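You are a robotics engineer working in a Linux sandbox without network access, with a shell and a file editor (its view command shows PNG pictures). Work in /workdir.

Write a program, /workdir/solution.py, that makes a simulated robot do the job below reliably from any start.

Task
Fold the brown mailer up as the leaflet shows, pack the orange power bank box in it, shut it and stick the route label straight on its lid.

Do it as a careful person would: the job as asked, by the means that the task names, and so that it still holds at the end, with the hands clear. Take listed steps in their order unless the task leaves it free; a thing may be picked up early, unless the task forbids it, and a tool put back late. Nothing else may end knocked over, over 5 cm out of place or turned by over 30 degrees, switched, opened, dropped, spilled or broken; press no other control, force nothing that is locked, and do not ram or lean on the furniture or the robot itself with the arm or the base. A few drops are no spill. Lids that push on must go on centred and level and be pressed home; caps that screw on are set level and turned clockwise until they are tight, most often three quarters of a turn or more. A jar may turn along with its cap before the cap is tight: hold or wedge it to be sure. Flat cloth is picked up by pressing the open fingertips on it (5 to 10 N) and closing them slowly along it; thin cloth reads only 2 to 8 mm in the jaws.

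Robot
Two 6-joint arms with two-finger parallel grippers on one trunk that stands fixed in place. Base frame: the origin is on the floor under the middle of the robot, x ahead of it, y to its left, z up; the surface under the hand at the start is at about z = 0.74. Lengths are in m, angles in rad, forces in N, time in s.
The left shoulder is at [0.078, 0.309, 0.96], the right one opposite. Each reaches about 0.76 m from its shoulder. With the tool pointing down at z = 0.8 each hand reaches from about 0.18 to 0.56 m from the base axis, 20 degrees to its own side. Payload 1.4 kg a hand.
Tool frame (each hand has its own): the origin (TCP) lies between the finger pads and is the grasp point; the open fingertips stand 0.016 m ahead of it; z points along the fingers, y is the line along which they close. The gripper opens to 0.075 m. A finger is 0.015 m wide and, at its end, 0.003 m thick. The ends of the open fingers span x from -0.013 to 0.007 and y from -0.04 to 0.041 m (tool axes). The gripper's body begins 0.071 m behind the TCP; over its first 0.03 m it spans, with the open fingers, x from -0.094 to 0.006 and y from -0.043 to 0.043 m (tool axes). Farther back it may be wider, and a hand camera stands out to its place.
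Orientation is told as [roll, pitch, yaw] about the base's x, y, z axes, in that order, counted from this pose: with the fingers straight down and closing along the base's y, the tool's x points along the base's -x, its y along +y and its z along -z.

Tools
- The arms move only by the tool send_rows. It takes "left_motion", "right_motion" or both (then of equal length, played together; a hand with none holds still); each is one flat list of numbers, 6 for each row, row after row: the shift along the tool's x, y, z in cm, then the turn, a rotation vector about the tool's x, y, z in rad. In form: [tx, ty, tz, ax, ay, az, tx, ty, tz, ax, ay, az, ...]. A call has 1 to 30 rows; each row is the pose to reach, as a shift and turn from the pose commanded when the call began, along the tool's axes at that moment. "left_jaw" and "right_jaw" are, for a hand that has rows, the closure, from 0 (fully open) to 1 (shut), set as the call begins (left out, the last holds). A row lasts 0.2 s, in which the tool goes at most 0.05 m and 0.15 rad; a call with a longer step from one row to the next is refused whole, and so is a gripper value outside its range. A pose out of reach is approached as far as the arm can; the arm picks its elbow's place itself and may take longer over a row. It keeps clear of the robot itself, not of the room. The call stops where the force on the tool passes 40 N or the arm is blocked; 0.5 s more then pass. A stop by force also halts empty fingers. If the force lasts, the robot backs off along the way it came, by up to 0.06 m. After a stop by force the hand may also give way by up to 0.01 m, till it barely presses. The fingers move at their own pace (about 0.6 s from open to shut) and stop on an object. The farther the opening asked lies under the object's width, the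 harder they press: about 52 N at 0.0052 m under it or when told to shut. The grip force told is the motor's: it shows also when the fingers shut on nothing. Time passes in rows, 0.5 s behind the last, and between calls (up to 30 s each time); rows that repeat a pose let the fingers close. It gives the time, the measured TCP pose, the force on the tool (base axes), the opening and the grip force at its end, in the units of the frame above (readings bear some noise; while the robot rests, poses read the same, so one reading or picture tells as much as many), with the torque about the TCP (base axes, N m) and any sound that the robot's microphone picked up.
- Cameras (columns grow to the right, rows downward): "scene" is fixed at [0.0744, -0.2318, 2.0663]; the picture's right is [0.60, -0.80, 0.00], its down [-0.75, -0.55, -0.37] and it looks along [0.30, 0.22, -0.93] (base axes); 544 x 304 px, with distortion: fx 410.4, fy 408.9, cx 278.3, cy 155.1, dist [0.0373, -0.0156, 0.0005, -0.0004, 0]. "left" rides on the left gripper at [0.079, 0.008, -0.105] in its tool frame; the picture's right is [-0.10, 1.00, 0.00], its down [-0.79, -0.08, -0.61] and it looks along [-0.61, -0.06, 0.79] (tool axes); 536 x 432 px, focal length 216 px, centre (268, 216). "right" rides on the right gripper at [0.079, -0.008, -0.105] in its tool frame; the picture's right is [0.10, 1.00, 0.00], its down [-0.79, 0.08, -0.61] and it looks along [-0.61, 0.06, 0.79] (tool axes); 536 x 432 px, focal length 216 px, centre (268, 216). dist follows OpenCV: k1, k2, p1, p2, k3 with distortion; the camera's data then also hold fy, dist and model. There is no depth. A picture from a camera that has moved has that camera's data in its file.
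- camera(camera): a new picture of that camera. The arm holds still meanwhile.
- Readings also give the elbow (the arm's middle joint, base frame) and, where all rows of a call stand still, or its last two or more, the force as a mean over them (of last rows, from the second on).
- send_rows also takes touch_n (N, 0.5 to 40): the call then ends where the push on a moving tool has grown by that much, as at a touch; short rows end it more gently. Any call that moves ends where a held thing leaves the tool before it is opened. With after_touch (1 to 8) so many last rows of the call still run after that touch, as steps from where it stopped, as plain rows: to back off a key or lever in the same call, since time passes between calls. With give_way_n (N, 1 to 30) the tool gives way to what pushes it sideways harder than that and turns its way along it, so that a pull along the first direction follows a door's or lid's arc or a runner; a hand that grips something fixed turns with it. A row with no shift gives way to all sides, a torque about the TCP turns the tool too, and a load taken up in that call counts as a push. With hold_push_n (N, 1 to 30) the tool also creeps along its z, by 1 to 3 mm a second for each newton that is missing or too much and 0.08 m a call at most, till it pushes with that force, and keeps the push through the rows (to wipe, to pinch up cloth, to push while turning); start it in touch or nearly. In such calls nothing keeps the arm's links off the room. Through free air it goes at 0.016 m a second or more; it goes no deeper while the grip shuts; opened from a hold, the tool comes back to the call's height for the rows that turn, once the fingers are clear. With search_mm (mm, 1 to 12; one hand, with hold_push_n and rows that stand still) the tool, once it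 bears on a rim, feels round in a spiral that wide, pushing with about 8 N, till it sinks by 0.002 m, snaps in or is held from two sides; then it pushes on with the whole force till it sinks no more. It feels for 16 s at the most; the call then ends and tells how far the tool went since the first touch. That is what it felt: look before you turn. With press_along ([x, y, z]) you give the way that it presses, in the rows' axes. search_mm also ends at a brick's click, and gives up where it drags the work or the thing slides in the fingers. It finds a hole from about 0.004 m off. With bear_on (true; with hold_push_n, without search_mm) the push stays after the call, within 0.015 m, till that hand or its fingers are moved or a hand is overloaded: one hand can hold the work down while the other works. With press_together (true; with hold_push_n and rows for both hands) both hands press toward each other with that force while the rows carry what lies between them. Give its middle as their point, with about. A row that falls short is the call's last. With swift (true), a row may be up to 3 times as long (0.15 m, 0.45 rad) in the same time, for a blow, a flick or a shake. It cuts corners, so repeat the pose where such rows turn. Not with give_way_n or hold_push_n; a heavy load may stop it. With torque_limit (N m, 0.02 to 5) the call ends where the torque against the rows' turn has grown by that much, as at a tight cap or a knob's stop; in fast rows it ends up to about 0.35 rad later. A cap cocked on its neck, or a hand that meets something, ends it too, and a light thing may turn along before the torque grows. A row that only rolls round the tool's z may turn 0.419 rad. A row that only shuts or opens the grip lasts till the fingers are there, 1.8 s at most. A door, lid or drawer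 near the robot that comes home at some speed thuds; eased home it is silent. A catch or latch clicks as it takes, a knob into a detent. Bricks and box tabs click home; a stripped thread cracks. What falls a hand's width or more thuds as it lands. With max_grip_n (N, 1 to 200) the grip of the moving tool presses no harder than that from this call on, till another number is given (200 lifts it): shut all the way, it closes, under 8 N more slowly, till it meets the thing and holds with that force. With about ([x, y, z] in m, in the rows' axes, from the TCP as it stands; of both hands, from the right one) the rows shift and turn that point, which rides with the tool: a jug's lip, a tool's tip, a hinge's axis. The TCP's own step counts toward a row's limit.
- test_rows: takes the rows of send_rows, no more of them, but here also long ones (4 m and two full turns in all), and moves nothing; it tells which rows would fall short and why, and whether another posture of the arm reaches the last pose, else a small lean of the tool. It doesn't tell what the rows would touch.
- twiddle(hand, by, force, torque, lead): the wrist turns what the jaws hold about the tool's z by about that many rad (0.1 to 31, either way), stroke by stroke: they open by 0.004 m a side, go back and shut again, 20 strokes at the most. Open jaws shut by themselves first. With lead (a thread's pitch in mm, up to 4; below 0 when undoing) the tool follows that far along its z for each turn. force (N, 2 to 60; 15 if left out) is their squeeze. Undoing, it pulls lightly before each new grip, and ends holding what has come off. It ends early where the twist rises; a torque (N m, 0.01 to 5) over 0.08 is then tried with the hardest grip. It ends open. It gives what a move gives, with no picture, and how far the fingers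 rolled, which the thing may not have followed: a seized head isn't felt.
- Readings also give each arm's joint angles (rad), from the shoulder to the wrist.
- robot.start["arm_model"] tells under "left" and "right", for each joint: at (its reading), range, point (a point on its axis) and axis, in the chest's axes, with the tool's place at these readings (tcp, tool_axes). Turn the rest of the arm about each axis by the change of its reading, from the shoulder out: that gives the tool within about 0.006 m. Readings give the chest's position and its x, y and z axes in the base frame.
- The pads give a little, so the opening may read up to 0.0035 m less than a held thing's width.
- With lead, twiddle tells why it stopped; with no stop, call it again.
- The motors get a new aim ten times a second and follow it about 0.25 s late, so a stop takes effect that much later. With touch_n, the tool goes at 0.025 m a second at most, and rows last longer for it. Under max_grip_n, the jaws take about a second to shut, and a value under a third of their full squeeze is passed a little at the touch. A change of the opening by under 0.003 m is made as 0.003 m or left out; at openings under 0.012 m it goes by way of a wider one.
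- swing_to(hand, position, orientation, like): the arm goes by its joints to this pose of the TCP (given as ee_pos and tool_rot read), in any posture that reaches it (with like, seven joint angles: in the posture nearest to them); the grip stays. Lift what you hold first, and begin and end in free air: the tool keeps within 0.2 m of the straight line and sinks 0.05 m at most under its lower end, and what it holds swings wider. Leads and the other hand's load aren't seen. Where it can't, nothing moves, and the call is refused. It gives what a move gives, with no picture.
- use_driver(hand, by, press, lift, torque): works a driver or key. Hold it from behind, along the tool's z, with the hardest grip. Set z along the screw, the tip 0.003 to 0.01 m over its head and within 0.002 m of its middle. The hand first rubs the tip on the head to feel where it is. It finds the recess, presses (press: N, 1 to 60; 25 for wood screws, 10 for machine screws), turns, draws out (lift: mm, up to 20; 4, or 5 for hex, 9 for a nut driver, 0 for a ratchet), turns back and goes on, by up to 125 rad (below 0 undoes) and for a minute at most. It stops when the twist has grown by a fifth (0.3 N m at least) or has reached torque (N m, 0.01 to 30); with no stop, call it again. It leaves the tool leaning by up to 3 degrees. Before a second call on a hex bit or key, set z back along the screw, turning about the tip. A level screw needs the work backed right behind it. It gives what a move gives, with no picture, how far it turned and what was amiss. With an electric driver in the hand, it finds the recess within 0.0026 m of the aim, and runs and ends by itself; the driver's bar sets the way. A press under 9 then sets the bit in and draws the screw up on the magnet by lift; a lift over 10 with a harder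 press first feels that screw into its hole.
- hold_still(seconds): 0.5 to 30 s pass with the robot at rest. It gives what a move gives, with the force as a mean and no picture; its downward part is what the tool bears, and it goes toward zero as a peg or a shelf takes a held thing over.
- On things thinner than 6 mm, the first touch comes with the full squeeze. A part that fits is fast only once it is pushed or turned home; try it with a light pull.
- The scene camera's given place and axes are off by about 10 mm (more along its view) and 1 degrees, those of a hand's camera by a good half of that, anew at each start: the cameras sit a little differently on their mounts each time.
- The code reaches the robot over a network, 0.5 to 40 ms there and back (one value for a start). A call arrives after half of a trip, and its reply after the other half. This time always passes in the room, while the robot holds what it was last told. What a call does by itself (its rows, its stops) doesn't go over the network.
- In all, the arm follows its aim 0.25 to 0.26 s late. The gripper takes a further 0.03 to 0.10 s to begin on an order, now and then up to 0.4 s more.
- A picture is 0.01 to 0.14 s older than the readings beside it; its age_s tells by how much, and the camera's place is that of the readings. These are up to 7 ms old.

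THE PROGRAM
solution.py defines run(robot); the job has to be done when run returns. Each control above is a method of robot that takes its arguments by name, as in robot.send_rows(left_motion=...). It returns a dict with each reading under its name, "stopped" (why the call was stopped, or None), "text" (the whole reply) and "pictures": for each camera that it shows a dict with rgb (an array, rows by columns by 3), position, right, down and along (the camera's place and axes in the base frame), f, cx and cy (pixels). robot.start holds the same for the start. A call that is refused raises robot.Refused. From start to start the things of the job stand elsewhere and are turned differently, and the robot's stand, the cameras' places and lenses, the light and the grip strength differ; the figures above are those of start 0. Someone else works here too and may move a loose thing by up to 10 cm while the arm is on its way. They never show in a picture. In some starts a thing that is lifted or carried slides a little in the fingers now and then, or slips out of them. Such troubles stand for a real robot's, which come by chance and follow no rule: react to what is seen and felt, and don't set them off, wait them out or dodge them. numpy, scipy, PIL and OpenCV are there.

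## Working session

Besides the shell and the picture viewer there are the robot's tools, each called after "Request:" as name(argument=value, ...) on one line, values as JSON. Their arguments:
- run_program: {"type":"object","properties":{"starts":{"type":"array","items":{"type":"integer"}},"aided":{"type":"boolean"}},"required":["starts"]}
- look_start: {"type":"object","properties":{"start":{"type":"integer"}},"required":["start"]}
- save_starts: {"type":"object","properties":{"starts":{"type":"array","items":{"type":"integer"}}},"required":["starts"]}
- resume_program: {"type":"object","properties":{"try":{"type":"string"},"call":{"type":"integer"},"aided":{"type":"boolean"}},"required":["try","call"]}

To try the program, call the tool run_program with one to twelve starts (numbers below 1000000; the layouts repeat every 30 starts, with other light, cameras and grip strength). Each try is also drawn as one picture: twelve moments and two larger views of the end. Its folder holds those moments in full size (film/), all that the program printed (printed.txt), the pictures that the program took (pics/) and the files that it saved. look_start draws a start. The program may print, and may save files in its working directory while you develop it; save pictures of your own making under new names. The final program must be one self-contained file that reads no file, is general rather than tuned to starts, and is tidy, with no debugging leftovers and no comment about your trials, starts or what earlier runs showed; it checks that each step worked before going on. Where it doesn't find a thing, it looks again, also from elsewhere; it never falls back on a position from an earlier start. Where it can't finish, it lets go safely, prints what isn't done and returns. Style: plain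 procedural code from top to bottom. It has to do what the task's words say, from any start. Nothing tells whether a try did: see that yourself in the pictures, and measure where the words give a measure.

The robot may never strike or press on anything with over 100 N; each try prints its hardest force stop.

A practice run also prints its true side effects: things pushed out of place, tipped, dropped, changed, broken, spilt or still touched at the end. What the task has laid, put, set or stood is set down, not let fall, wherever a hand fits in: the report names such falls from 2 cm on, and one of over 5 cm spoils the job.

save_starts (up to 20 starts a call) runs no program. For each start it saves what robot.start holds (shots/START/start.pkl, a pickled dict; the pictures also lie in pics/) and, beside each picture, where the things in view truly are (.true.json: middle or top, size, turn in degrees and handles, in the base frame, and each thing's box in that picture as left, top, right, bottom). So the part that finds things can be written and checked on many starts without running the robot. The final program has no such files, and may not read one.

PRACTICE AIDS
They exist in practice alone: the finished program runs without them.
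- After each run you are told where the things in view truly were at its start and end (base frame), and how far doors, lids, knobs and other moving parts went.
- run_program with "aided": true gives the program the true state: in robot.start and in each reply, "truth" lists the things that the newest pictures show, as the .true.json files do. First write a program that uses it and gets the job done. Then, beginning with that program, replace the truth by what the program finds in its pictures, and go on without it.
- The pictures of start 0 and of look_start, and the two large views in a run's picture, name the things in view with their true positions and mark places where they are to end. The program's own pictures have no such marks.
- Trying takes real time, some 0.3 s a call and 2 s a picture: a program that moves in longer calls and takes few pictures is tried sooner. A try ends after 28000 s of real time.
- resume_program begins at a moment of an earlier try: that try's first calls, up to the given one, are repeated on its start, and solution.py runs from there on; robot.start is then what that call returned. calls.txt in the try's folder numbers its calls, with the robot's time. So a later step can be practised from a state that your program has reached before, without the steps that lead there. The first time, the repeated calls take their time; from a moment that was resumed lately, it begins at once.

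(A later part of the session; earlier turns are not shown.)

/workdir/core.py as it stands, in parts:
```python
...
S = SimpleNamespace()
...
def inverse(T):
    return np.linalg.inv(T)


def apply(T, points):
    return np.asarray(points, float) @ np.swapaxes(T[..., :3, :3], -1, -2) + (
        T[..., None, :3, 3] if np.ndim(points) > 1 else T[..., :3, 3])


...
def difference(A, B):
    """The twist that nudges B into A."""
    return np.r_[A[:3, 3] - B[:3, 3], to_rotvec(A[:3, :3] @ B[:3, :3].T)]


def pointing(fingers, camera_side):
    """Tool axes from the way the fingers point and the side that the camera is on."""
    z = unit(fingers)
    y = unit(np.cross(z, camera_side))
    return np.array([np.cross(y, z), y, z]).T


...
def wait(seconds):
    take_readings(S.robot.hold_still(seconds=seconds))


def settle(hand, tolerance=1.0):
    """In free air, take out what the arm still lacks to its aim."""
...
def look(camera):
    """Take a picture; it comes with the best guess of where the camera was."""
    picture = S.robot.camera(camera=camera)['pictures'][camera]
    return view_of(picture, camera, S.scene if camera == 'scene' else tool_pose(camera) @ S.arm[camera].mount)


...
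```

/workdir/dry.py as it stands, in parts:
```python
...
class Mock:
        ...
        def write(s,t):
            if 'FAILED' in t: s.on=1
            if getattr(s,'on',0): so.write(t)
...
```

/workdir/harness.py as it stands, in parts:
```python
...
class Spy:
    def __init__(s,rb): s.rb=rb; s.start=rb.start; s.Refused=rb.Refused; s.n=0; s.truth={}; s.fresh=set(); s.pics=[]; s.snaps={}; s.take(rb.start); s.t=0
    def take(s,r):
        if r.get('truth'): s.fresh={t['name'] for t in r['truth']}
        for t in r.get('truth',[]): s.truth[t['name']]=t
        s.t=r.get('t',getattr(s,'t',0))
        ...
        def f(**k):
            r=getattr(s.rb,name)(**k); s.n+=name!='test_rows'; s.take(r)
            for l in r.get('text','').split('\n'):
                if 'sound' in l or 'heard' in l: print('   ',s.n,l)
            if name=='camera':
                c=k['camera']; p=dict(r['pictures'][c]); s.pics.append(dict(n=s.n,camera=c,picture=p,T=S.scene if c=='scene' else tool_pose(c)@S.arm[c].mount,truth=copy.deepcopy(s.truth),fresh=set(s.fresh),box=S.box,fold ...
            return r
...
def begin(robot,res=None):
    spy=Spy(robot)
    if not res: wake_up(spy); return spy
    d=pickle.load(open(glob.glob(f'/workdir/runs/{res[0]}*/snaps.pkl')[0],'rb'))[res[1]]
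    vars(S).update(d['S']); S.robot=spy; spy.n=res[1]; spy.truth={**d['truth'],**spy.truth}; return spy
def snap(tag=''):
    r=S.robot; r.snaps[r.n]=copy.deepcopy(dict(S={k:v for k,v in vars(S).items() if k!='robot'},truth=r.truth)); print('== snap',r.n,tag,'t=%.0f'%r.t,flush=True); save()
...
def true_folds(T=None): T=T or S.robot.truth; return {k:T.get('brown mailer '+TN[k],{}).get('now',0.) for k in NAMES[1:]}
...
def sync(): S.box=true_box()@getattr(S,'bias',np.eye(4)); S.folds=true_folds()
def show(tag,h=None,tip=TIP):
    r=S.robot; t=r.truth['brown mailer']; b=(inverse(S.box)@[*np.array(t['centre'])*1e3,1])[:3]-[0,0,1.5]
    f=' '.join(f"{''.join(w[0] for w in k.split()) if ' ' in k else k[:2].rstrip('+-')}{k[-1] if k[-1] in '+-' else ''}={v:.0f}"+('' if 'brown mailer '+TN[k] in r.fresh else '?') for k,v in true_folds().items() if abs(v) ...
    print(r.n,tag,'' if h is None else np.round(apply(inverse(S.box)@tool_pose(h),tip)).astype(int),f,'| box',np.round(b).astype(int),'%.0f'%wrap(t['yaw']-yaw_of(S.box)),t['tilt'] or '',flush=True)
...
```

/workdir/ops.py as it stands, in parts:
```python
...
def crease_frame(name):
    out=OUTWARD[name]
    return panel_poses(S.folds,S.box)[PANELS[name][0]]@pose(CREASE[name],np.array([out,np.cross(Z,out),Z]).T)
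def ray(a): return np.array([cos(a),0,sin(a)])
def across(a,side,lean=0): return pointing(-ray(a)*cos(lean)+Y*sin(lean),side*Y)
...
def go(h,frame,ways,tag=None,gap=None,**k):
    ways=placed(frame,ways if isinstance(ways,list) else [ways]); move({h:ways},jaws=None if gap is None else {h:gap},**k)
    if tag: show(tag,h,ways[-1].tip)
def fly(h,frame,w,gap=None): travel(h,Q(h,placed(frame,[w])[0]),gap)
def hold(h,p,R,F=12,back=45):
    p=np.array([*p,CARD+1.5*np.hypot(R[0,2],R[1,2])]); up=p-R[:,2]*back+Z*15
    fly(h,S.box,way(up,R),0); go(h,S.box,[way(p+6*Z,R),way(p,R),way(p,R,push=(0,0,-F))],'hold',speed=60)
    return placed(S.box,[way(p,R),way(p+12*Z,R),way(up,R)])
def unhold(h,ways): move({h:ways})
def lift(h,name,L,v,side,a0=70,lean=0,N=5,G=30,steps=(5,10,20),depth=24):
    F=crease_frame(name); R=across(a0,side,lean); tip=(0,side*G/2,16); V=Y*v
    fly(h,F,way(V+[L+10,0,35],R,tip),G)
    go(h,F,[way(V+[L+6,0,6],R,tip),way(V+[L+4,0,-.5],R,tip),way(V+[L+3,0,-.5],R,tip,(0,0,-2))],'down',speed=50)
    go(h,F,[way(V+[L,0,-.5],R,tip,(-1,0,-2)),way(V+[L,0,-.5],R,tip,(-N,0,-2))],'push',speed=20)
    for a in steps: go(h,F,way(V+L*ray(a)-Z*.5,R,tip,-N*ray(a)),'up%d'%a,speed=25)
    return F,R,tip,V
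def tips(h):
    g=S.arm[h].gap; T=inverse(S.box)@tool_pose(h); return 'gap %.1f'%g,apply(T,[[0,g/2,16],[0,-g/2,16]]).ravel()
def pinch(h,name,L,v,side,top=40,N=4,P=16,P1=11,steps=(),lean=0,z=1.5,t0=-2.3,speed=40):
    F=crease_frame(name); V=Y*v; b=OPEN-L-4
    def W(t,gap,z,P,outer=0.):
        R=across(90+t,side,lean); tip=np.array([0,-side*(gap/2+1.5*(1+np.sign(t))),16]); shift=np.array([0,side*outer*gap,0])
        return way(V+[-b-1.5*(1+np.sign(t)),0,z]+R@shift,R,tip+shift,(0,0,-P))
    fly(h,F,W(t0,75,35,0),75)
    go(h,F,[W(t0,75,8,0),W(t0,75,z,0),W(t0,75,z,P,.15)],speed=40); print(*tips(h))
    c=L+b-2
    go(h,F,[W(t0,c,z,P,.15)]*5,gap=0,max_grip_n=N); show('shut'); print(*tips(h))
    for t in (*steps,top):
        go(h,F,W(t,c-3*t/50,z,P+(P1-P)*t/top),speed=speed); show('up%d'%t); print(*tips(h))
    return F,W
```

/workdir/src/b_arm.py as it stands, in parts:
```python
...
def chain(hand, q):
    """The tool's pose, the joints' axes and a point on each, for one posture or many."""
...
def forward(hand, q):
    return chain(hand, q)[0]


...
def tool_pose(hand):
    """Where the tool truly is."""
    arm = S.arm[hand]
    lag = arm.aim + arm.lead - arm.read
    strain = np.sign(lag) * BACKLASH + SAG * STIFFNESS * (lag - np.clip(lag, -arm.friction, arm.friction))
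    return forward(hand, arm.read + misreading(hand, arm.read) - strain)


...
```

```bash
cd /workdir; python - <<'EOF'
s=open('ops.py').read()
s=s.replace("return 'gap %.1f'%g,apply","return 'fr %.1f gap %.1f F %.1f'%(true_folds()['front'],g,S.robot.last[h+'_finger_force']),apply")
s=s.replace("show('shut'); print(*tips(h))","print(*tips(h)); wait(1); print(*tips(h)); wait(1); print(*tips(h))")
s=s.replace("speed=speed); show('up%d'%t); print(*tips(h))","speed=speed); print(t,*tips(h))")
open('ops.py','w').write(s)
s=open('harness.py').read()
s=s.replace("    def take(s,r):\n","    def take(s,r):\n        if 'left_finger_force' in r: s.last=r\n")
open('harness.py','w').write(s)
EOF
cat > solution.py <<'EOF'
import sys; sys.path.insert(0,'/workdir')
from ops import *
@guarded
def run(robot):
    begin(robot,('034_start22',49)); look('scene'); show('start')
    F,W=pinch('left','front',59.7,-28,-1,N=6,P=18,P1=12,steps=(0,3,3,3,6,10,14,18,22,26,30,35))
    for i in range(2): wait(1); print(*tips('left'))
    look('left')
    go('left',F,[W(40,66,1.5,0),W(40,75,40,0)],'off',gap=75); look('scene'); show('end'); snap()
EOF
python dry.py 22 034_start22 49
```

```text
dry end t=23
```

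Request:
resume_program(try="034_start22", call=49, aided=true)

```text
start 22: the program ran to its end; ended at 140 s after 24 calls; force stops 0; side effects: none; picture: runs/038_start22/film.png
truly, at the start (base frame, m): brown mailer middle [0.358, -0.009, 0.741], turned -56.0 degrees; orange power bank box middle [0.404, 0.321, 0.755], turned 10.0 degrees; brown mailer inside top [0.361, -0.006, 0.743], turned -56.0 degrees; route label middle [0.483, -0.341, 0.815], turned -88.0 degrees; brown mailer left wall top middle [0.274, 0.117, 0.741], turned to -0.0 degrees (shut 90.0, open 0.0); brown mailer left outer wall middle [0.293, 0.09, 0.741], turned to -0.0 degrees (shut 90.0, open 0.0); brown mailer left back ear middle [0.365, 0.125, 0.741], turned to 0.0 degrees (shut 90.0, open 0.0); brown mailer left inner wall middle [0.257, 0.144, 0.741], turned to -0.0 degrees (shut 90.0, open 0.0); brown mailer left front ear middle [0.232, 0.037, 0.741], turned to -0.0 degrees (shut 90.0, open 0.0); brown mailer left lid wing middle [0.437, 0.162, 0.741], turned to 0.0 degrees (shut 90.0, open 0.0); brown mailer back wall middle [0.426, 0.036, 0.741], turned to -0.0 degrees (shut 90.0, open 0.0); brown mailer front wall middle [0.291, -0.053, 0.741], turned to 0.0 degrees (shut 90.0, open 0.0); brown mailer lid middle [0.492, 0.08, 0.741], turned to -0.0 degrees (shut 90.0, open 0.0); brown mailer tuck flap middle [0.555, 0.122, 0.741], turned to -0.0 degrees (shut 90.0, open 0.0); brown mailer right back ear middle [0.484, -0.054, 0.741], turned to 0.0 degrees (shut 90.0, open 0.0); brown mailer right outer wall middle [0.423, -0.107, 0.741], turned to -0.0 degrees (shut 90.0, open 0.0)
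truly, at the end (base frame, m): brown mailer middle [0.36, -0.008, 0.742], turned -56.0 degrees; orange power bank box middle [0.404, 0.321, 0.755], turned 10.0 degrees; brown mailer inside top [0.363, -0.006, 0.743], turned -56.0 degrees; route label middle [0.483, -0.341, 0.815], turned -88.0 degrees; brown mailer front wall middle [0.293, -0.053, 0.742], turned to 0.1 degrees (shut 90.0, open 0.0); brown mailer left front ear middle [0.234, 0.037, 0.742], turned to 0.1 degrees (shut 90.0, open 0.0); brown mailer left outer wall middle [0.294, 0.09, 0.742], turned to 0.0 degrees (shut 90.0, open 0.0); brown mailer right front ear middle [0.353, -0.142, 0.742], turned to 0.0 degrees (shut 90.0, open 0.0); brown mailer left wall top middle [0.276, 0.117, 0.742], turned to -0.0 degrees (shut 90.0, open 0.0); brown mailer back wall middle [0.427, 0.037, 0.742], turned to -0.0 degrees (shut 90.0, open 0.0); brown mailer right outer wall middle [0.425, -0.106, 0.742], turned to 0.0 degrees (shut 90.0, open 0.0); brown mailer left back ear middle [0.366, 0.125, 0.742], turned to 0.0 degrees (shut 90.0, open 0.0); brown mailer left inner wall middle [0.258, 0.144, 0.742], turned to -0.0 degrees (shut 90.0, open 0.0); brown mailer right wall top middle [0.444, -0.134, 0.742], turned to 0.0 degrees (shut 90.0, open 0.0); brown mailer right back ear middle [0.486, -0.053, 0.742], turned to 0.0 degrees (shut 90.0, open 0.0); brown mailer right inner wall middle [0.461, -0.16, 0.742], turned to -0.0 degrees (shut 90.0, open 0.0)
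truly, parts that move: brown mailer left wall top turns from 90 (shut) to 0 (open) degrees: -0 at the start, -0 to -0 on the way, -0 at the end; brown mailer left outer wall turns from 90 (shut) to 0 (open) degrees: -0 at the start, -0 to 0.2 on the way, 0 at the end; brown mailer left back ear turns from 90 (shut) to 0 (open) degrees: 0 at the start, 0 to 0 on the way, 0 at the end; brown mailer left inner wall turns from 90 (shut) to 0 (open) degrees: -0 at the start, -0 to -0 on the way, -0 at the end; brown mailer left front ear turns from 90 (shut) to 0 (open) degrees: -0 at the start, -0 to 0.1 on the way, 0.1 at the end; brown mailer left lid wing turns from 90 (shut) to 0 (open) degrees: 0 at the start, 0 to 0 on the way, 0 at the end; brown mailer back wall turns from 90 (shut) to 0 (open) degrees: -0 at the start, -0 to -0 on the way, -0 at the end; brown mailer front wall turns from 90 (shut) to 0 (open) degrees: 0 at the start, 0 to 12.7 on the way, 0.1 at the end
50 start   | box [0 0 0] -0 
fr 0.0 gap 74.9 F 0.1 [ -31.   -46.9    3.9  -31.3 -121.7    1.2]
fr 0.1 gap 62.5 F 14.1 [ -30.7  -47.9    2.8  -31.2 -110.3    0.4]
fr 0.3 gap 59.8 F 6.5 [ -31.1  -50.1    3.   -31.5 -109.9    0.9]
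fr 0.3 gap 59.8 F 6.4 [ -31.1  -50.2    2.9  -31.5 -109.9    1. ]
0 fr 2.7 gap 59.8 F 6.6 [ -30.8  -49.6    3.   -31.2 -109.3    3.2]
3 fr 6.1 gap 59.6 F 6.0 [ -31.9  -49.6    2.6  -32.4 -109.1    6.3]
3 fr 6.5 gap 59.6 F 5.8 [ -31.8  -49.8    2.7  -32.3 -109.2    6.8]
3 fr 6.5 gap 59.6 F 5.6 [ -31.8  -49.8    2.8  -32.3 -109.2    6.9]
6 fr 8.8 gap 59.6 F 5.4 [ -31.7  -49.8    2.8  -32.1 -109.     9.2]
10 fr 12.7 gap 59.4 F 4.7 [ -31.6  -49.8    3.6  -31.9 -108.3   14. ]
14 fr 0.1 gap 44.6 F 0.0 [-31.3 -52.2   3.8 -31.5 -95.4  15. ]
18 fr 0.1 gap 31.5 F 0.0 [-30.9 -54.    3.9 -31.1 -84.1  13.3]
22 fr 0.0 gap 12.1 F 0.0 [-30.6 -59.7   3.8 -30.7 -70.9   8.3]
26 fr 0.1 gap 0.0 F 0.0 [-31.1 -64.4   4.  -31.1 -64.4   4. ]
30 fr 0.1 gap 0.0 F 0.1 [-31.3 -63.1   3.7 -31.3 -63.1   3.7]
35 fr 0.1 gap 0.0 F 0.0 [-31.2 -62.5   3.7 -31.2 -62.5   3.7]
40 fr 0.1 gap 0.0 F 0.0 [-31.5 -62.1   3.7 -31.5 -62.1   3.7]
fr 0.1 gap 0.0 F 0.0 [-31.5 -62.2   3.7 -31.5 -62.2   3.7]
fr 0.1 gap 0.0 F 0.0 [-31.5 -62.2   3.7 -31.5 -62.2   3.7]
72 off [-26 -46  43]  | box [0 2 0] -0 
73 end   | box [0 2 0] -0 
== snap 73  t=140
```

```bash
cd /workdir
python - <<'EOF'
s=open('ops.py').read(); a=s.index('def lift'); b=s.index('def tips')
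s=s[:a]+'''def force(h):
    arm=S.arm[h]; T,ax,pt=chain(h,arm.q); lag=arm.aim-arm.read; p=apply(T,TIP)
    return S.box[:3,:3].T@np.linalg.lstsq(np.cross(ax,p-pt)/arm.friction[:,None]/STIFFNESS[:,None],lag/arm.friction,rcond=None)[0]
def lift(h,name,L,v,side,tilt=7,lean=0,N=6,P=10,G=50,steps=(8,16,25,35,45),speed=30):
    F=crease_frame(name); R=across(90-tilt,side,lean); tip=(0,side*G/2,16); V=Y*v
    fly(h,F,way(V+[L+5,0,35],R,tip),G)
    go(h,F,[way(V+[L+5,0,6],R,tip),way(V+[L+5,0,-3.5],R,tip),way(V+[L+5,0,-1.5],R,tip,(0,0,-P))],'down',speed=40)
    go(h,F,[way(V+[L,0,-1.5],R,tip,(-N,0,-P))]+[way(V+[L,0,-1.5],R,tip,(-N,0,-p)) for p in np.linspace(P,0,6)[1:]],'push',speed=20)
    for a in steps: go(h,F,way(V+L*ray(a)-Z*1.5,R,tip,-N*ray(a)+a/25*ray(a+90)),'up%d'%a,speed=speed); print('       F',force(h))
    return F,R,tip,V
'''+s[b:]
s=s.replace("[way(p+6*Z,R),way(p,R),way(p,R,push","[way(p+6*Z,R),way(p-2*Z,R),way(p,R,push")
open('ops.py','w').write(s)
EOF
cat > solution.py <<'EOF'
import sys; sys.path.insert(0,'/workdir')
from ops import *
@guarded
def run(robot):
    begin(robot,('034_start22',49)); look('scene'); show('start')
    B=S.box[:3,:3].T
    H=hold('left',(-25,10),B@pointing([.2,-.6,-1],-X),14)
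    F,R,tip,V=lift('right','front',59.7,28,-1); snap()
    go('right',F,way(V+63*ray(58),R,tip,-3*ray(58)),'58',speed=40)
    go('right',F,way(V+[35,0,70],R,tip),'off',speed=40)
    look('right'); show('x')
EOF
python dry.py 22 034_start22 49
```

```text
dry end t=22
```

Request:
resume_program(try="034_start22", call=49, aided=true)

```text
start 22: the program ran to its end; ended at 135 s after 14 calls; force stops 0; side effects: post box is still touched; picture: runs/039_start22/film.png
truly, at the start (base frame, m): brown mailer middle [0.358, -0.009, 0.741], turned -56.0 degrees; orange power bank box middle [0.404, 0.321, 0.755], turned 10.0 degrees; brown mailer inside top [0.361, -0.006, 0.743], turned -56.0 degrees; route label middle [0.483, -0.341, 0.815], turned -88.0 degrees; brown mailer left wall top middle [0.274, 0.117, 0.741], turned to -0.0 degrees (shut 90.0, open 0.0); brown mailer left outer wall middle [0.293, 0.09, 0.741], turned to -0.0 degrees (shut 90.0, open 0.0); brown mailer left back ear middle [0.365, 0.125, 0.741], turned to 0.0 degrees (shut 90.0, open 0.0); brown mailer left inner wall middle [0.257, 0.144, 0.741], turned to -0.0 degrees (shut 90.0, open 0.0); brown mailer left front ear middle [0.232, 0.037, 0.741], turned to -0.0 degrees (shut 90.0, open 0.0); brown mailer left lid wing middle [0.437, 0.162, 0.741], turned to 0.0 degrees (shut 90.0, open 0.0); brown mailer back wall middle [0.426, 0.036, 0.741], turned to -0.0 degrees (shut 90.0, open 0.0); brown mailer front wall middle [0.291, -0.053, 0.741], turned to 0.0 degrees (shut 90.0, open 0.0); brown mailer lid middle [0.492, 0.08, 0.741], turned to -0.0 degrees (shut 90.0, open 0.0); brown mailer tuck flap middle [0.555, 0.122, 0.741], turned to -0.0 degrees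 (shut 90.0, open 0.0); brown mailer right back ear middle [0.484, -0.054, 0.741], turned to 0.0 degrees (shut 90.0, open 0.0); brown mailer right outer wall middle [0.423, -0.107, 0.741], turned to -0.0 degrees (shut 90.0, open 0.0)
truly, at the end (base frame, m): brown mailer middle [0.359, -0.008, 0.741], turned -56.0 degrees; orange power bank box middle [0.404, 0.321, 0.755], turned 10.0 degrees; brown mailer inside top [0.363, -0.006, 0.743], turned -56.0 degrees; route label middle [0.483, -0.341, 0.815], turned -88.0 degrees; brown mailer back wall middle [0.426, 0.037, 0.742], turned to 0.0 degrees (shut 90.0, open 0.0); brown mailer left outer wall middle [0.293, 0.089, 0.742], turned to 0.1 degrees (shut 90.0, open 0.0); brown mailer front wall middle [0.293, -0.054, 0.741], turned to 0.0 degrees (shut 90.0, open 0.0); brown mailer left back ear middle [0.364, 0.125, 0.742], turned to 0.0 degrees (shut 90.0, open 0.0); brown mailer left wall top middle [0.274, 0.116, 0.742], turned to -0.0 degrees (shut 90.0, open 0.0); brown mailer left front ear middle [0.233, 0.035, 0.742], turned to 0.0 degrees (shut 90.0, open 0.0); brown mailer right front ear middle [0.354, -0.142, 0.742], turned to 0.0 degrees (shut 90.0, open 0.0); brown mailer right outer wall middle [0.426, -0.106, 0.742], turned to 0.0 degrees (shut 90.0, open 0.0); brown mailer left inner wall middle [0.256, 0.142, 0.742], turned to -0.0 degrees (shut 90.0, open 0.0); brown mailer lid middle [0.492, 0.082, 0.742], turned to -0.0 degrees (shut 90.0, open 0.0); brown mailer left lid wing middle [0.436, 0.163, 0.742], turned to 0.0 degrees (shut 90.0, open 0.0); brown mailer right back ear middle [0.486, -0.052, 0.742], turned to 0.0 degrees (shut 90.0, open 0.0)
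truly, parts that move: brown mailer left wall top turns from 90 (shut) to 0 (open) degrees: -0 at the start, -0 to -0 on the way, -0 at the end; brown mailer left outer wall turns from 90 (shut) to 0 (open) degrees: -0 at the start, -0 to 0.1 on the way, 0.1 at the end; brown mailer left back ear turns from 90 (shut) to 0 (open) degrees: 0 at the start, 0 to 0 on the way, 0 at the end; brown mailer left inner wall turns from 90 (shut) to 0 (open) degrees: -0 at the start, -0 to -0 on the way, -0 at the end; brown mailer left front ear turns from 90 (shut) to 0 (open) degrees: -0 at the start, -0 to -0 on the way, 0 at the end; brown mailer left lid wing turns from 90 (shut) to 0 (open) degrees: 0 at the start, 0 to 0 on the way, 0 at the end; brown mailer back wall turns from 90 (shut) to 0 (open) degrees: -0 at the start, -0 to -0 on the way, 0 at the end; brown mailer front wall turns from 90 (shut) to 0 (open) degrees: 0 at the start, 0 to 8.4 on the way, 0 at the end
50 start   | box [0 0 0] -0 
52 hold [-29  11   5]  | box [0 0 0] -0 
54 down [  26 -120    2]  | box [0 0 0] -0 
55 push [  29 -112    0]  | box [0 2 0] -0 
56 up8 [  29 -111    1] fr=3 | box [0 2 0] -0 
       F [0.2 4.8 3.5]
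57 up16 [  29 -110    7] fr=8 | box [0 2 0] -0 
       F [0.5 4.4 4.5]
58 up25 [ 31 -52  41]  | box [0 2 0] -0 
       F [-0.6  1.3 -1.7]
59 up35 [ 32 -44  47]  | box [0 2 0] -0 
       F [-0.3  0.1 -0.3]
60 up45 [ 32 -42  53]  | box [0 2 0] -0 
       F [-0.3  0.4 -0.3]
== snap 60  t=133
61 58 [ 29 -71  52]  | box [0 2 0] -0 
62 off [ 27 -88  69]  | box [0 2 0] -0 
63 x   | box [0 2 0] -0
```

```bash
cd /workdir; sed -i 's|-N\*ray(a)+a/25\*ray(a+90)|-N*ray(a)+min(a/4,3)*ray(a+90)|' ops.py; cat > solution.py <<'EOF'
import sys; sys.path.insert(0,'/workdir')
from ops import *
@guarded
def run(robot):
    begin(robot,('034_start22',49)); look('scene'); show('start')
    B=S.box[:3,:3].T
    H=hold('left',(-25,0),B@pointing([.2,-.45,-1],-X),18)
    F,R,tip,V=lift('right','front',59.7,28,-1,N=9,P=12,steps=(2,5,9,14,20,28,36,45)); snap()
    look('right'); show('x')
EOF
python dry.py 22 034_start22 49
```

```text
dry end t=22
```

Request:
resume_program(try="034_start22", call=49, aided=true)

```text
start 22: the program ran to its end; ended at 129 s after 6 calls; force stops 0; side effects: post box is still touched; post box front is still touched; picture: runs/040_start22/film.png
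truly, at the start (base frame, m): brown mailer middle [0.358, -0.009, 0.741], turned -56.0 degrees; orange power bank box middle [0.404, 0.321, 0.755], turned 10.0 degrees; brown mailer inside top [0.361, -0.006, 0.743], turned -56.0 degrees; route label middle [0.483, -0.341, 0.815], turned -88.0 degrees; brown mailer left wall top middle [0.274, 0.117, 0.741], turned to -0.0 degrees (shut 90.0, open 0.0); brown mailer left outer wall middle [0.293, 0.09, 0.741], turned to -0.0 degrees (shut 90.0, open 0.0); brown mailer left back ear middle [0.365, 0.125, 0.741], turned to 0.0 degrees (shut 90.0, open 0.0); brown mailer left inner wall middle [0.257, 0.144, 0.741], turned to -0.0 degrees (shut 90.0, open 0.0); brown mailer left front ear middle [0.232, 0.037, 0.741], turned to -0.0 degrees (shut 90.0, open 0.0); brown mailer left lid wing middle [0.437, 0.162, 0.741], turned to 0.0 degrees (shut 90.0, open 0.0); brown mailer back wall middle [0.426, 0.036, 0.741], turned to -0.0 degrees (shut 90.0, open 0.0); brown mailer front wall middle [0.291, -0.053, 0.741], turned to 0.0 degrees (shut 90.0, open 0.0); brown mailer lid middle [0.492, 0.08, 0.741], turned to -0.0 degrees (shut 90.0, open 0.0); brown mailer tuck flap middle [0.555, 0.122, 0.741], turned to -0.0 degrees (shut 90.0, open 0.0); brown mailer right back ear middle [0.484, -0.054, 0.741], turned to 0.0 degrees (shut 90.0, open 0.0); brown mailer right outer wall middle [0.423, -0.107, 0.741], turned to -0.0 degrees (shut 90.0, open 0.0)
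truly, at the end (base frame, m): brown mailer middle [0.359, -0.008, 0.741], turned -56.0 degrees; orange power bank box middle [0.404, 0.321, 0.755], turned 10.0 degrees; brown mailer inside top [0.363, -0.006, 0.743], turned -56.0 degrees; route label middle [0.483, -0.341, 0.815], turned -88.0 degrees; brown mailer front wall middle [0.293, -0.053, 0.742], turned to 0.1 degrees (shut 90.0, open 0.0); brown mailer right front ear middle [0.354, -0.141, 0.742], turned to 0.0 degrees (shut 90.0, open 0.0); brown mailer left outer wall middle [0.293, 0.09, 0.742], turned to 0.1 degrees (shut 90.0, open 0.0); brown mailer back wall middle [0.426, 0.038, 0.742], turned to 0.0 degrees (shut 90.0, open 0.0); brown mailer left back ear middle [0.364, 0.126, 0.742], turned to 0.0 degrees (shut 90.0, open 0.0); brown mailer left front ear middle [0.233, 0.036, 0.742], turned to 0.0 degrees (shut 90.0, open 0.0); brown mailer left wall top middle [0.274, 0.117, 0.742], turned to -0.0 degrees (shut 90.0, open 0.0); brown mailer right outer wall middle [0.426, -0.105, 0.742], turned to 0.1 degrees (shut 90.0, open 0.0); brown mailer left inner wall middle [0.256, 0.143, 0.742], turned to -0.0 degrees (shut 90.0, open 0.0); brown mailer right wall top middle [0.445, -0.132, 0.742], turned to 0.0 degrees (shut 90.0, open 0.0); brown mailer lid middle [0.492, 0.083, 0.742], turned to -0.0 degrees (shut 90.0, open 0.0); brown mailer right back ear middle [0.486, -0.052, 0.742], turned to 0.0 degrees (shut 90.0, open 0.0)
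truly, parts that move: brown mailer left wall top turns from 90 (shut) to 0 (open) degrees: -0 at the start, -0 to -0 on the way, -0 at the end; brown mailer left outer wall turns from 90 (shut) to 0 (open) degrees: -0 at the start, -0 to 0.1 on the way, 0.1 at the end; brown mailer left back ear turns from 90 (shut) to 0 (open) degrees: 0 at the start, 0 to 0 on the way, 0 at the end; brown mailer left inner wall turns from 90 (shut) to 0 (open) degrees: -0 at the start, -0 to -0 on the way, -0 at the end; brown mailer left front ear turns from 90 (shut) to 0 (open) degrees: -0 at the start, -0 to -0 on the way, 0 at the end; brown mailer left lid wing turns from 90 (shut) to 0 (open) degrees: 0 at the start, 0 to 0 on the way, 0 at the end; brown mailer back wall turns from 90 (shut) to 0 (open) degrees: -0 at the start, -0 to -0 on the way, 0 at the end; brown mailer front wall turns from 90 (shut) to 0 (open) degrees: 0 at the start, 0 to 0.1 on the way, 0.1 at the end
50 start   | box [0 0 0] -0 
52 hold [-30   1   4]  | box [0 0 0] -0 
54 down [  26 -119    2]  | box [0 0 0] -0 
FAILED [('run', 8), ('lift', 25), ('go', 10)] stopped in row 9 (right hand): the arm was blocked (hand on something outside); the commanded pose is now the measured one
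```

```bash
cd /workdir; python - <<'EOF'
s=open('ops.py').read(); a=s.index('def lift'); b=s.index('def tips')
s=s[:a]+'''def strain(h):
    arm=S.arm[h]; e=arm.aim+arm.lead-arm.read; return (e*1e3).astype(int),'%.0f'%np.linalg.norm(difference(forward(h,arm.aim+arm.lead),forward(h,arm.read))[:3])
def lift(h,name,L,v,side,tilt=7,lean=0,N=6,N1=9,P=10,G=50,steps=((3,8,16,25,35,45),),speed=30,T=3):
    F=crease_frame(name); R=across(90-tilt,side,lean); tip=(0,side*G/2,16); V=Y*v
    fly(h,F,way(V+[L+5,0,35],R,tip),G)
    go(h,F,[way(V+[L+5,0,6],R,tip),way(V+[L+5,0,-3.5],R,tip),way(V+[L+5,0,-1.5],R,tip,(0,0,-P))],'down',speed=40)
    go(h,F,[way(V+[L,0,-1.5],R,tip,(-N,0,-P))]+[way(V+[L,0,-1.5],R,tip,(-N,0,-p)) for p in np.linspace(P,0,4)[1:]],'push',speed=20); print('       F',force(h),*strain(h))
    for A in steps: go(h,F,[way(V+L*ray(a)-Z*1.5,R,tip,-np.interp(a,[0,3,20,45],[N,N1,N1,N])*ray(a)+min(a/3,T)*ray(a+90)) for a in A],'up%d'%A[-1],speed=speed); print('       F',force(h),*strain(h))
    return F,R,tip,V
'''+s[b:]
open('ops.py','w').write(s)
EOF
sed -i 's/N=9,P=12,steps=(2,5,9,14,20,28,36,45))/N=6,N1=8.5,steps=((3,8,14,20,26,33),(40,),(48,)))/' solution.py; python dry.py 22 034_start22 49
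```

```text
dry end t=20
```

Request:
resume_program(try="034_start22", call=49, aided=true)

```text
start 22: the program ran to its end; ended at 132 s after 10 calls; force stops 0; side effects: post box is still touched; picture: runs/041_start22/film.png
truly, at the start (base frame, m): brown mailer middle [0.358, -0.009, 0.741], turned -56.0 degrees; orange power bank box middle [0.404, 0.321, 0.755], turned 10.0 degrees; brown mailer inside top [0.361, -0.006, 0.743], turned -56.0 degrees; route label middle [0.483, -0.341, 0.815], turned -88.0 degrees; brown mailer left wall top middle [0.274, 0.117, 0.741], turned to -0.0 degrees (shut 90.0, open 0.0); brown mailer left outer wall middle [0.293, 0.09, 0.741], turned to -0.0 degrees (shut 90.0, open 0.0); brown mailer left back ear middle [0.365, 0.125, 0.741], turned to 0.0 degrees (shut 90.0, open 0.0); brown mailer left inner wall middle [0.257, 0.144, 0.741], turned to -0.0 degrees (shut 90.0, open 0.0); brown mailer left front ear middle [0.232, 0.037, 0.741], turned to -0.0 degrees (shut 90.0, open 0.0); brown mailer left lid wing middle [0.437, 0.162, 0.741], turned to 0.0 degrees (shut 90.0, open 0.0); brown mailer back wall middle [0.426, 0.036, 0.741], turned to -0.0 degrees (shut 90.0, open 0.0); brown mailer front wall middle [0.291, -0.053, 0.741], turned to 0.0 degrees (shut 90.0, open 0.0); brown mailer lid middle [0.492, 0.08, 0.741], turned to -0.0 degrees (shut 90.0, open 0.0); brown mailer tuck flap middle [0.555, 0.122, 0.741], turned to -0.0 degrees (shut 90.0, open 0.0); brown mailer right back ear middle [0.484, -0.054, 0.741], turned to 0.0 degrees (shut 90.0, open 0.0); brown mailer right outer wall middle [0.423, -0.107, 0.741], turned to -0.0 degrees (shut 90.0, open 0.0)
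truly, at the end (base frame, m): brown mailer middle [0.359, -0.008, 0.741], turned -56.0 degrees; orange power bank box middle [0.404, 0.321, 0.755], turned 10.0 degrees; brown mailer inside top [0.362, -0.006, 0.743], turned -56.0 degrees; route label middle [0.483, -0.341, 0.815], turned -88.0 degrees; brown mailer left outer wall middle [0.293, 0.089, 0.742], turned to 0.1 degrees (shut 90.0, open 0.0); brown mailer back wall middle [0.426, 0.038, 0.742], turned to 0.0 degrees (shut 90.0, open 0.0); brown mailer front wall middle [0.292, -0.053, 0.742], turned to 0.1 degrees (shut 90.0, open 0.0); brown mailer left back ear middle [0.364, 0.126, 0.742], turned to 0.0 degrees (shut 90.0, open 0.0); brown mailer left front ear middle [0.233, 0.036, 0.742], turned to 0.0 degrees (shut 90.0, open 0.0); brown mailer left wall top middle [0.274, 0.117, 0.742], turned to -0.0 degrees (shut 90.0, open 0.0); brown mailer right outer wall middle [0.426, -0.106, 0.742], turned to 0.0 degrees (shut 90.0, open 0.0); brown mailer right front ear middle [0.354, -0.142, 0.742], turned to 0.0 degrees (shut 90.0, open 0.0); brown mailer right wall top middle [0.444, -0.133, 0.742], turned to -0.0 degrees (shut 90.0, open 0.0); brown mailer right back ear middle [0.485, -0.052, 0.742], turned to 0.0 degrees (shut 90.0, open 0.0); brown mailer left inner wall middle [0.256, 0.143, 0.742], turned to -0.0 degrees (shut 90.0, open 0.0); brown mailer lid middle [0.492, 0.082, 0.742], turned to -0.0 degrees (shut 90.0, open 0.0)
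truly, parts that move: brown mailer left wall top turns from 90 (shut) to 0 (open) degrees: -0 at the start, -0 to -0 on the way, -0 at the end; brown mailer left outer wall turns from 90 (shut) to 0 (open) degrees: -0 at the start, -0 to 0.1 on the way, 0.1 at the end; brown mailer left back ear turns from 90 (shut) to 0 (open) degrees: 0 at the start, 0 to 0 on the way, 0 at the end; brown mailer left inner wall turns from 90 (shut) to 0 (open) degrees: -0 at the start, -0 to -0 on the way, -0 at the end; brown mailer left front ear turns from 90 (shut) to 0 (open) degrees: -0 at the start, -0 to -0 on the way, 0 at the end; brown mailer left lid wing turns from 90 (shut) to 0 (open) degrees: 0 at the start, 0 to 0 on the way, 0 at the end; brown mailer back wall turns from 90 (shut) to 0 (open) degrees: -0 at the start, -0 to -0 on the way, 0 at the end; brown mailer front wall turns from 90 (shut) to 0 (open) degrees: 0 at the start, 0 to 0.9 on the way, 0.1 at the end
50 start   | box [0 0 0] -0 
52 hold [-30   0   4]  | box [0 0 0] -0 
54 down [  26 -120    1]  | box [0 0 0] -0 
55 push [  28 -112    0]  | box [0 2 0] -0 
       F [0.1 5.6 1.3] [ -13  -33  -61 -168  -27   32] 81
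56 up33 [ 31 -22  59]  | box [0 2 0] -0 
       F [-0.3  0.1 -1. ] [ -9 -20 -10  25  16   4] 11
57 up40 [ 32 -32  53]  | box [0 2 0] -0 
       F [ 0.1 -0.3  2. ] [ -9  15 -20  28  15   2] 7
58 up48 [ 32 -36  55]  | box [0 2 0] -0 
       F [ 0.6 -0.2  2.7] [  3  20 -22  22  15   0] 4
== snap 58  t=132
59 x   | box [0 2 0] -0
```

```bash
cd /workdir; cat > solution.py <<'EOF'
import sys; sys.path.insert(0,'/workdir')
from ops import *
@guarded
def run(robot):
    begin(robot,('034_start22',49)); look('scene'); show('start')
    B=S.box[:3,:3].T
    H=hold('left',(-35,5),B@pointing([.2,-.6,-1],-X),18); h='right'; L=59.7; side=-1; V=Y*32; first=True
    for tilt,G,N in ((7,50,6),(7,50,4),(7,50,7),(4,75,6),(12,50,6),(20,30,6),(30,30,6),(9,0,6),(0,0,6),(20,0,6)):
        sync(); F=crease_frame('front'); R=across(90-tilt,side); tip=(0,side*G/2 if G else -side*3,16); P=10
        if first: fly(h,F,way(V+[L+5,0,25],R,tip),G); first=False
        go(h,F,way(V+[L+5,0,20],R,tip),gap=G)
        go(h,F,[way(V+[L+5,0,6],R,tip),way(V+[L+5,0,-3.5],R,tip),way(V+[L+5,0,-1.5],R,tip,(0,0,-P))],speed=40)
        def st(): p=apply(inverse(F)@tool_pose(h),tip); f=force(h); return '%4.1f(%.1f %.1f|%.1f %.1f)'%(true_folds()['front'],p[0]-L,p[2]+1.5,f[1],f[2])
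        out=[st()]
        go(h,F,[way(V+[L,0,-1.5],R,tip,(-N,0,-p)) for p in (10,7,4)],speed=20); out.append(st())
        for z in (0,4,8,12,16,20):
            go(h,F,way(V+[L,0,z-1.5],R,tip,(-N,0,0)),speed=10); out.append(st())
            if true_folds()['front']>8 or apply(inverse(F)@tool_pose(h),tip)[0]<L-8: break
        print(tilt,G,N,*out)
        go(h,F,[way(V+[L+5,0,20],R,tip)],speed=40)
EOF
python dry.py 22 034_start22 49
```

```text
!! [12, 10]right trunk -6 hands 154
!! [15, 10]right trunk -4 hands 154
!! [20, 10]right trunk -0 hands 152
dry end t=75
```

```bash
cd /workdir; sed -i 's/(30,30,6),//' solution.py; python dry.py 22 034_start22 49
```

```text
!! [12, 10]right trunk -6 hands 154
dry end t=68
```

Request:
resume_program(try="034_start22", call=49, aided=true)

```text
start 22: the program ran to its end; ended at 195 s after 65 calls; force stops 0; side effects: post box is still touched; picture: runs/042_start22/film.png
truly, at the start (base frame, m): brown mailer middle [0.358, -0.009, 0.741], turned -56.0 degrees; orange power bank box middle [0.404, 0.321, 0.755], turned 10.0 degrees; brown mailer inside top [0.361, -0.006, 0.743], turned -56.0 degrees; route label middle [0.483, -0.341, 0.815], turned -88.0 degrees; brown mailer left wall top middle [0.274, 0.117, 0.741], turned to -0.0 degrees (shut 90.0, open 0.0); brown mailer left outer wall middle [0.293, 0.09, 0.741], turned to -0.0 degrees (shut 90.0, open 0.0); brown mailer left back ear middle [0.365, 0.125, 0.741], turned to 0.0 degrees (shut 90.0, open 0.0); brown mailer left inner wall middle [0.257, 0.144, 0.741], turned to -0.0 degrees (shut 90.0, open 0.0); brown mailer left front ear middle [0.232, 0.037, 0.741], turned to -0.0 degrees (shut 90.0, open 0.0); brown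 mailer left lid wing middle [0.437, 0.162, 0.741], turned to 0.0 degrees (shut 90.0, open 0.0); brown mailer back wall middle [0.426, 0.036, 0.741], turned to -0.0 degrees (shut 90.0, open 0.0); brown mailer front wall middle [0.291, -0.053, 0.741], turned to 0.0 degrees (shut 90.0, open 0.0); brown mailer lid middle [0.492, 0.08, 0.741], turned to -0.0 degrees (shut 90.0, open 0.0); brown mailer tuck flap middle [0.555, 0.122, 0.741], turned to -0.0 degrees (shut 90.0, open 0.0); brown mailer right back ear middle [0.484, -0.054, 0.741], turned to 0.0 degrees (shut 90.0, open 0.0); brown mailer right outer wall middle [0.423, -0.107, 0.741], turned to -0.0 degrees (shut 90.0, open 0.0)
truly, at the end (base frame, m): brown mailer middle [0.363, -0.006, 0.741], turned -53.0 degrees; orange power bank box middle [0.404, 0.321, 0.755], turned 10.0 degrees; brown mailer inside top [0.366, -0.004, 0.743], turned -53.0 degrees; route label middle [0.483, -0.341, 0.815], turned -88.0 degrees; brown mailer front wall middle [0.299, -0.054, 0.742], turned to 0.6 degrees (shut 90.0, open 0.0); brown mailer left outer wall middle [0.293, 0.089, 0.742], turned to 0.1 degrees (shut 90.0, open 0.0); brown mailer back wall middle [0.428, 0.042, 0.742], turned to 0.0 degrees (shut 90.0, open 0.0); brown mailer left back ear middle [0.363, 0.128, 0.742], turned to 0.0 degrees (shut 90.0, open 0.0); brown mailer right front ear middle [0.364, -0.14, 0.742], turned to 0.1 degrees (shut 90.0, open 0.0); brown mailer left wall top middle [0.273, 0.115, 0.742], turned to -0.0 degrees (shut 90.0, open 0.0); brown mailer left front ear middle [0.235, 0.033, 0.742], turned to 0.0 degrees (shut 90.0, open 0.0); brown mailer left inner wall middle [0.254, 0.141, 0.742], turned to -0.0 degrees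 (shut 90.0, open 0.0); brown mailer right outer wall middle [0.434, -0.101, 0.742], turned to 0.1 degrees (shut 90.0, open 0.0); brown mailer lid middle [0.492, 0.09, 0.742], turned to -0.0 degrees (shut 90.0, open 0.0); brown mailer left lid wing middle [0.433, 0.169, 0.742], turned to 0.0 degrees (shut 90.0, open 0.0); brown mailer right back ear middle [0.491, -0.045, 0.742], turned to 0.1 degrees (shut 90.0, open 0.0)
truly, parts that move: brown mailer left wall top turns from 90 (shut) to 0 (open) degrees: -0 at the start, -0 to -0 on the way, -0 at the end; brown mailer left outer wall turns from 90 (shut) to 0 (open) degrees: -0 at the start, -0 to 0.1 on the way, 0.1 at the end; brown mailer left back ear turns from 90 (shut) to 0 (open) degrees: 0 at the start, 0 to 0 on the way, 0 at the end; brown mailer left inner wall turns from 90 (shut) to 0 (open) degrees: -0 at the start, -0 to -0 on the way, -0 at the end; brown mailer left front ear turns from 90 (shut) to 0 (open) degrees: -0 at the start, -0 to -0 on the way, 0 at the end; brown mailer left lid wing turns from 90 (shut) to 0 (open) degrees: 0 at the start, 0 to 0 on the way, 0 at the end; brown mailer back wall turns from 90 (shut) to 0 (open) degrees: -0 at the start, -0 to -0 on the way, 0 at the end; brown mailer front wall turns from 90 (shut) to 0 (open) degrees: 0 at the start, 0 to 10.6 on the way, 0.6 at the end
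50 start   | box [0 0 0] -0 
52 hold [-40   5   3]  | box [0 0 0] -0 
7 50 6  0.0(7.9 1.3|1.5 -10.7)  0.2(-0.5 -0.5|6.0 -3.8)  0.8(0.1 -0.3|5.8 0.2)  1.1(-0.5 -0.3|5.3 1.8)  3.8(-0.6 2.5|4.9 2.6)  7.9(-0.9 6.7|5.3 1.5)  0.0(-53.6 33.3|2.4 -4.3)
7 50 4  0.0(7.9 1.4|1.5 -10.5)  0.1(0.7 -0.4|4.2 -5.9)  0.2(1.0 -0.6|3.9 -2.1)  1.6(0.4 0.8|3.8 -1.1)  4.5(0.5 3.5|3.6 -0.8)  0.5(-35.6 23.4|2.0 -5.2)
7 50 7  0.5(8.4 1.6|2.1 -12.9)  1.2(0.9 0.4|7.3 -5.3)  1.7(1.3 0.8|7.2 -1.6)  3.4(0.8 2.3|7.2 -1.4)  4.7(0.6 3.5|6.6 0.2)  7.1(0.1 5.8|6.3 1.3) 10.6(-0.3 9.2|6.1 1.6)
4 75 6  0.0(7.8 1.3|1.8 -9.6)  1.1(0.6 0.1|6.4 -4.8)  3.2(0.6 2.2|6.5 -1.8)  4.1(0.6 3.0|6.2 -0.9)  4.5(0.5 3.2|5.8 0.4)  7.6(-0.1 6.1|5.5 1.1) -0.0(-11.5 12.1|4.5 0.8)
12 50 6  0.0(9.5 1.9|2.3 -13.0)  0.1(-0.2 1.6|7.1 -7.5)  0.1(0.5 1.5|6.6 -3.0)  0.0(-66.9 27.5|0.4 -2.6)
20 30 6  0.0(10.3 2.8|4.4 -17.1)  0.0(-46.1 24.1|2.6 -7.8)  0.0(-56.4 29.5|1.8 -5.1)
9 0 6  0.0(11.6 2.6|2.0 -14.0)  0.0(-55.3 22.4|0.6 -4.6)  0.0(-61.8 26.1|0.5 -1.4)
0 0 6  0.0(8.9 1.3|0.5 -9.9)  0.2(-0.5 -0.1|5.0 -1.2)  1.3(0.0 1.0|5.5 1.6)  3.2(-1.0 2.9|5.8 0.8)  4.1(-1.2 3.2|5.5 2.8)  0.6(-58.9 31.9|1.2 -2.6)
FAILED [('run', 12), ('go', 10), ('move', 400)] the arm fell short of a pose
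```

```bash
cd /workdir
python - <<'EOF'
s=open('ops.py').read(); s=s[:s.index('def pinch')]+'''def pinch(h,name,L,v,side,plan,P=20,lean=0,t0=-2.3,speed=40,out=3.5):
    F=crease_frame(name); V=Y*v; b=OPEN-L-out
    def W(t,gap,z,P,b,outer=0.):
        R=across(90+t,side,lean); tip=np.array([0,-side*(gap/2+1.25*(1+np.sign(t))),16]); shift=np.array([0,side*outer*gap,0])
        return way(V+[-b-1.25*(1+np.sign(t)),0,z]+R@shift,R,tip+shift,(0,0,-P))
    fly(h,F,W(t0,75,35,0,b),75)
    go(h,F,[W(t0,75,6,0,b)],speed=40); settle(h,.7); print(*tips(h))
    go(h,F,[W(t0,75,-3,0,b)],speed=20); print(*tips(h))
    go(h,F,[W(t0,75,1.5,P,b,.2)],speed=40); print(*tips(h))
    for t,g,P in plan:
        go(h,F,[W(t,g,1.5,P,g-L+2.5+t/20,.15*(t<0))]*(2 if g!=round(S.arm[h].gap) else 1),gap=g,speed=speed); print(t,*tips(h),force(h))
    return F,W
'''
open('ops.py','w').write(s)
EOF
cat > solution.py <<'EOF'
import sys; sys.path.insert(0,'/workdir')
from ops import *
@guarded
def run(robot):
    begin(robot,('034_start22',49)); look('scene'); show('start')
    F,W=pinch('left','front',59.7,-28,-1,[(-2.3,65,20),(5,65,20),(10,65,20),(15,65,19),(15,62,19),(20,62,18),(25,62,17),(30,62,16),(35,62,14),(40,62,13)])
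    for i in range(2): wait(1); print(*tips('left'))
    go('left',F,[W(40,66,1.5,0,5),W(40,75,40,0,5)],'off',gap=75); look('scene'); show('end'); snap()
EOF
python dry.py 22 034_start22 49
```

```text
dry end t=21
```

Request:
resume_program(try="034_start22", call=49, aided=true)

```text
start 22: the program ran to its end; ended at 139 s after 22 calls; force stops 0; side effects: none; picture: runs/043_start22/film.png
truly, at the start (base frame, m): brown mailer middle [0.358, -0.009, 0.741], turned -56.0 degrees; orange power bank box middle [0.404, 0.321, 0.755], turned 10.0 degrees; brown mailer inside top [0.361, -0.006, 0.743], turned -56.0 degrees; route label middle [0.483, -0.341, 0.815], turned -88.0 degrees; brown mailer left wall top middle [0.274, 0.117, 0.741], turned to -0.0 degrees (shut 90.0, open 0.0); brown mailer left outer wall middle [0.293, 0.09, 0.741], turned to -0.0 degrees (shut 90.0, open 0.0); brown mailer left back ear middle [0.365, 0.125, 0.741], turned to 0.0 degrees (shut 90.0, open 0.0); brown mailer left inner wall middle [0.257, 0.144, 0.741], turned to -0.0 degrees (shut 90.0, open 0.0); brown mailer left front ear middle [0.232, 0.037, 0.741], turned to -0.0 degrees (shut 90.0, open 0.0); brown mailer left lid wing middle [0.437, 0.162, 0.741], turned to 0.0 degrees (shut 90.0, open 0.0); brown mailer back wall middle [0.426, 0.036, 0.741], turned to -0.0 degrees (shut 90.0, open 0.0); brown mailer front wall middle [0.291, -0.053, 0.741], turned to 0.0 degrees (shut 90.0, open 0.0); brown mailer lid middle [0.492, 0.08, 0.741], turned to -0.0 degrees (shut 90.0, open 0.0); brown mailer tuck flap middle [0.555, 0.122, 0.741], turned to -0.0 degrees (shut 90.0, open 0.0); brown mailer right back ear middle [0.484, -0.054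, 0.741], turned to 0.0 degrees (shut 90.0, open 0.0); brown mailer right outer wall middle [0.423, -0.107, 0.741], turned to -0.0 degrees (shut 90.0, open 0.0)
truly, at the end (base frame, m): brown mailer middle [0.36, -0.008, 0.742], turned -56.0 degrees; orange power bank box middle [0.404, 0.321, 0.755], turned 10.0 degrees; route label middle [0.483, -0.341, 0.815], turned -88.0 degrees; brown mailer front wall middle [0.292, -0.052, 0.743], turned to 2.9 degrees (shut 90.0, open 0.0); brown mailer left front ear middle [0.234, 0.038, 0.743], turned to 0.0 degrees (shut 90.0, open 0.0); brown mailer left outer wall middle [0.294, 0.091, 0.742], turned to 0.1 degrees (shut 90.0, open 0.0); brown mailer right front ear middle [0.353, -0.141, 0.743], turned to 0.0 degrees (shut 90.0, open 0.0); brown mailer left wall top middle [0.276, 0.118, 0.742], turned to -0.0 degrees (shut 90.0, open 0.0); brown mailer back wall middle [0.427, 0.037, 0.741], turned to 0.0 degrees (shut 90.0, open 0.0); brown mailer right outer wall middle [0.425, -0.106, 0.742], turned to 0.1 degrees (shut 90.0, open 0.0); brown mailer left back ear middle [0.367, 0.126, 0.742], turned to 0.0 degrees (shut 90.0, open 0.0); brown mailer left inner wall middle [0.259, 0.145, 0.742], turned to -0.0 degrees (shut 90.0, open 0.0); brown mailer right wall top middle [0.443, -0.133, 0.742], turned to 0.0 degrees (shut 90.0, open 0.0); brown mailer right back ear middle [0.485, -0.053, 0.742], turned to 0.0 degrees (shut 90.0, open 0.0); brown mailer right inner wall middle [0.461, -0.16, 0.742], turned to 0.0 degrees (shut 90.0, open 0.0); brown mailer lid middle [0.493, 0.081, 0.742], turned to 0.0 degrees (shut 90.0, open 0.0)
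truly, parts that move: brown mailer left wall top turns from 90 (shut) to 0 (open) degrees: -0 at the start, -0 to -0 on the way, -0 at the end; brown mailer left outer wall turns from 90 (shut) to 0 (open) degrees: -0 at the start, -0 to 0.1 on the way, 0.1 at the end; brown mailer left back ear turns from 90 (shut) to 0 (open) degrees: 0 at the start, 0 to 0 on the way, 0 at the end; brown mailer left inner wall turns from 90 (shut) to 0 (open) degrees: -0 at the start, -0 to -0 on the way, -0 at the end; brown mailer left front ear turns from 90 (shut) to 0 (open) degrees: -0 at the start, -0 to -0 on the way, 0 at the end; brown mailer left lid wing turns from 90 (shut) to 0 (open) degrees: 0 at the start, 0 to 0 on the way, 0 at the end; brown mailer back wall turns from 90 (shut) to 0 (open) degrees: -0 at the start, -0 to 0.1 on the way, 0 at the end; brown mailer front wall turns from 90 (shut) to 0 (open) degrees: 0 at the start, 0 to 19.4 on the way, 2.9 at the end
50 start   | box [0 0 0] -0 
fr 0.0 gap 75.1 F 0.0 [ -29.1  -38.7    5.   -29.1 -113.8    1.8]
fr 0.0 gap 75.1 F 0.2 [ -25.2  -38.2    2.9  -25.3 -113.2   -0.5]
fr 0.0 gap 74.9 F 0.1 [ -26.9  -39.7    3.5  -27.  -114.5    0.8]
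-2.3 fr 0.4 gap 67.7 F 14.0 [ -24.9  -43.3    2.9  -24.7 -110.9    0.7] [ -0.5  -1.3 -19.9]
5 fr 8.4 gap 67.3 F 13.0 [ -25.5  -42.6    3.2  -25.1 -109.6    8.9] [ -0.1  -1.8 -17.9]
10 fr 13.7 gap 67.1 F 11.4 [ -24.9  -42.9    3.9  -24.7 -109.1   14.7] [  0.7  -1.1 -15.3]
15 fr 19.4 gap 66.6 F 9.2 [ -25.2  -42.8    3.8  -24.9 -107.4   20.2] [  0.8  -0.6 -13.1]
15 fr 2.9 gap 61.0 F 0.0 [ -26.5  -47.5    3.8  -26.6 -106.4   19.4] [  0.9  -0.3 -12.6]
20 fr 2.9 gap 61.0 F 0.0 [ -24.9  -46.4    4.2  -25.  -103.7   25.2] [  0.4  -1.1 -15. ]
25 fr 2.9 gap 60.8 F 0.0 [ -24.9  -46.1    4.2  -25.1 -101.1   30.1] [  0.2  -0.9 -14.3]
30 fr 2.9 gap 60.8 F 0.0 [-25.3 -46.1   4.1 -25.3 -98.8  34.5] [  0.5  -0.4 -13.2]
35 fr 2.9 gap 60.8 F 0.0 [-25.2 -45.8   4.2 -25.3 -95.4  39.5] [  0.3  -0.6 -12.6]
40 fr 2.9 gap 60.8 F 0.2 [-24.8 -45.6   4.5 -24.8 -92.1  43.6] [  0.   -0.2 -11.3]
fr 2.9 gap 60.8 F 0.1 [-24.7 -45.6   4.6 -24.9 -92.1  43.8]
fr 2.9 gap 60.8 F 0.0 [-24.8 -45.7   4.5 -25.  -92.1  43.8]
70 off [-27 -50  43] fr=3 | box [0 2 0] -0 
71 end  fr=3 | box [0 2 0] -0 
== snap 71  t=139
```

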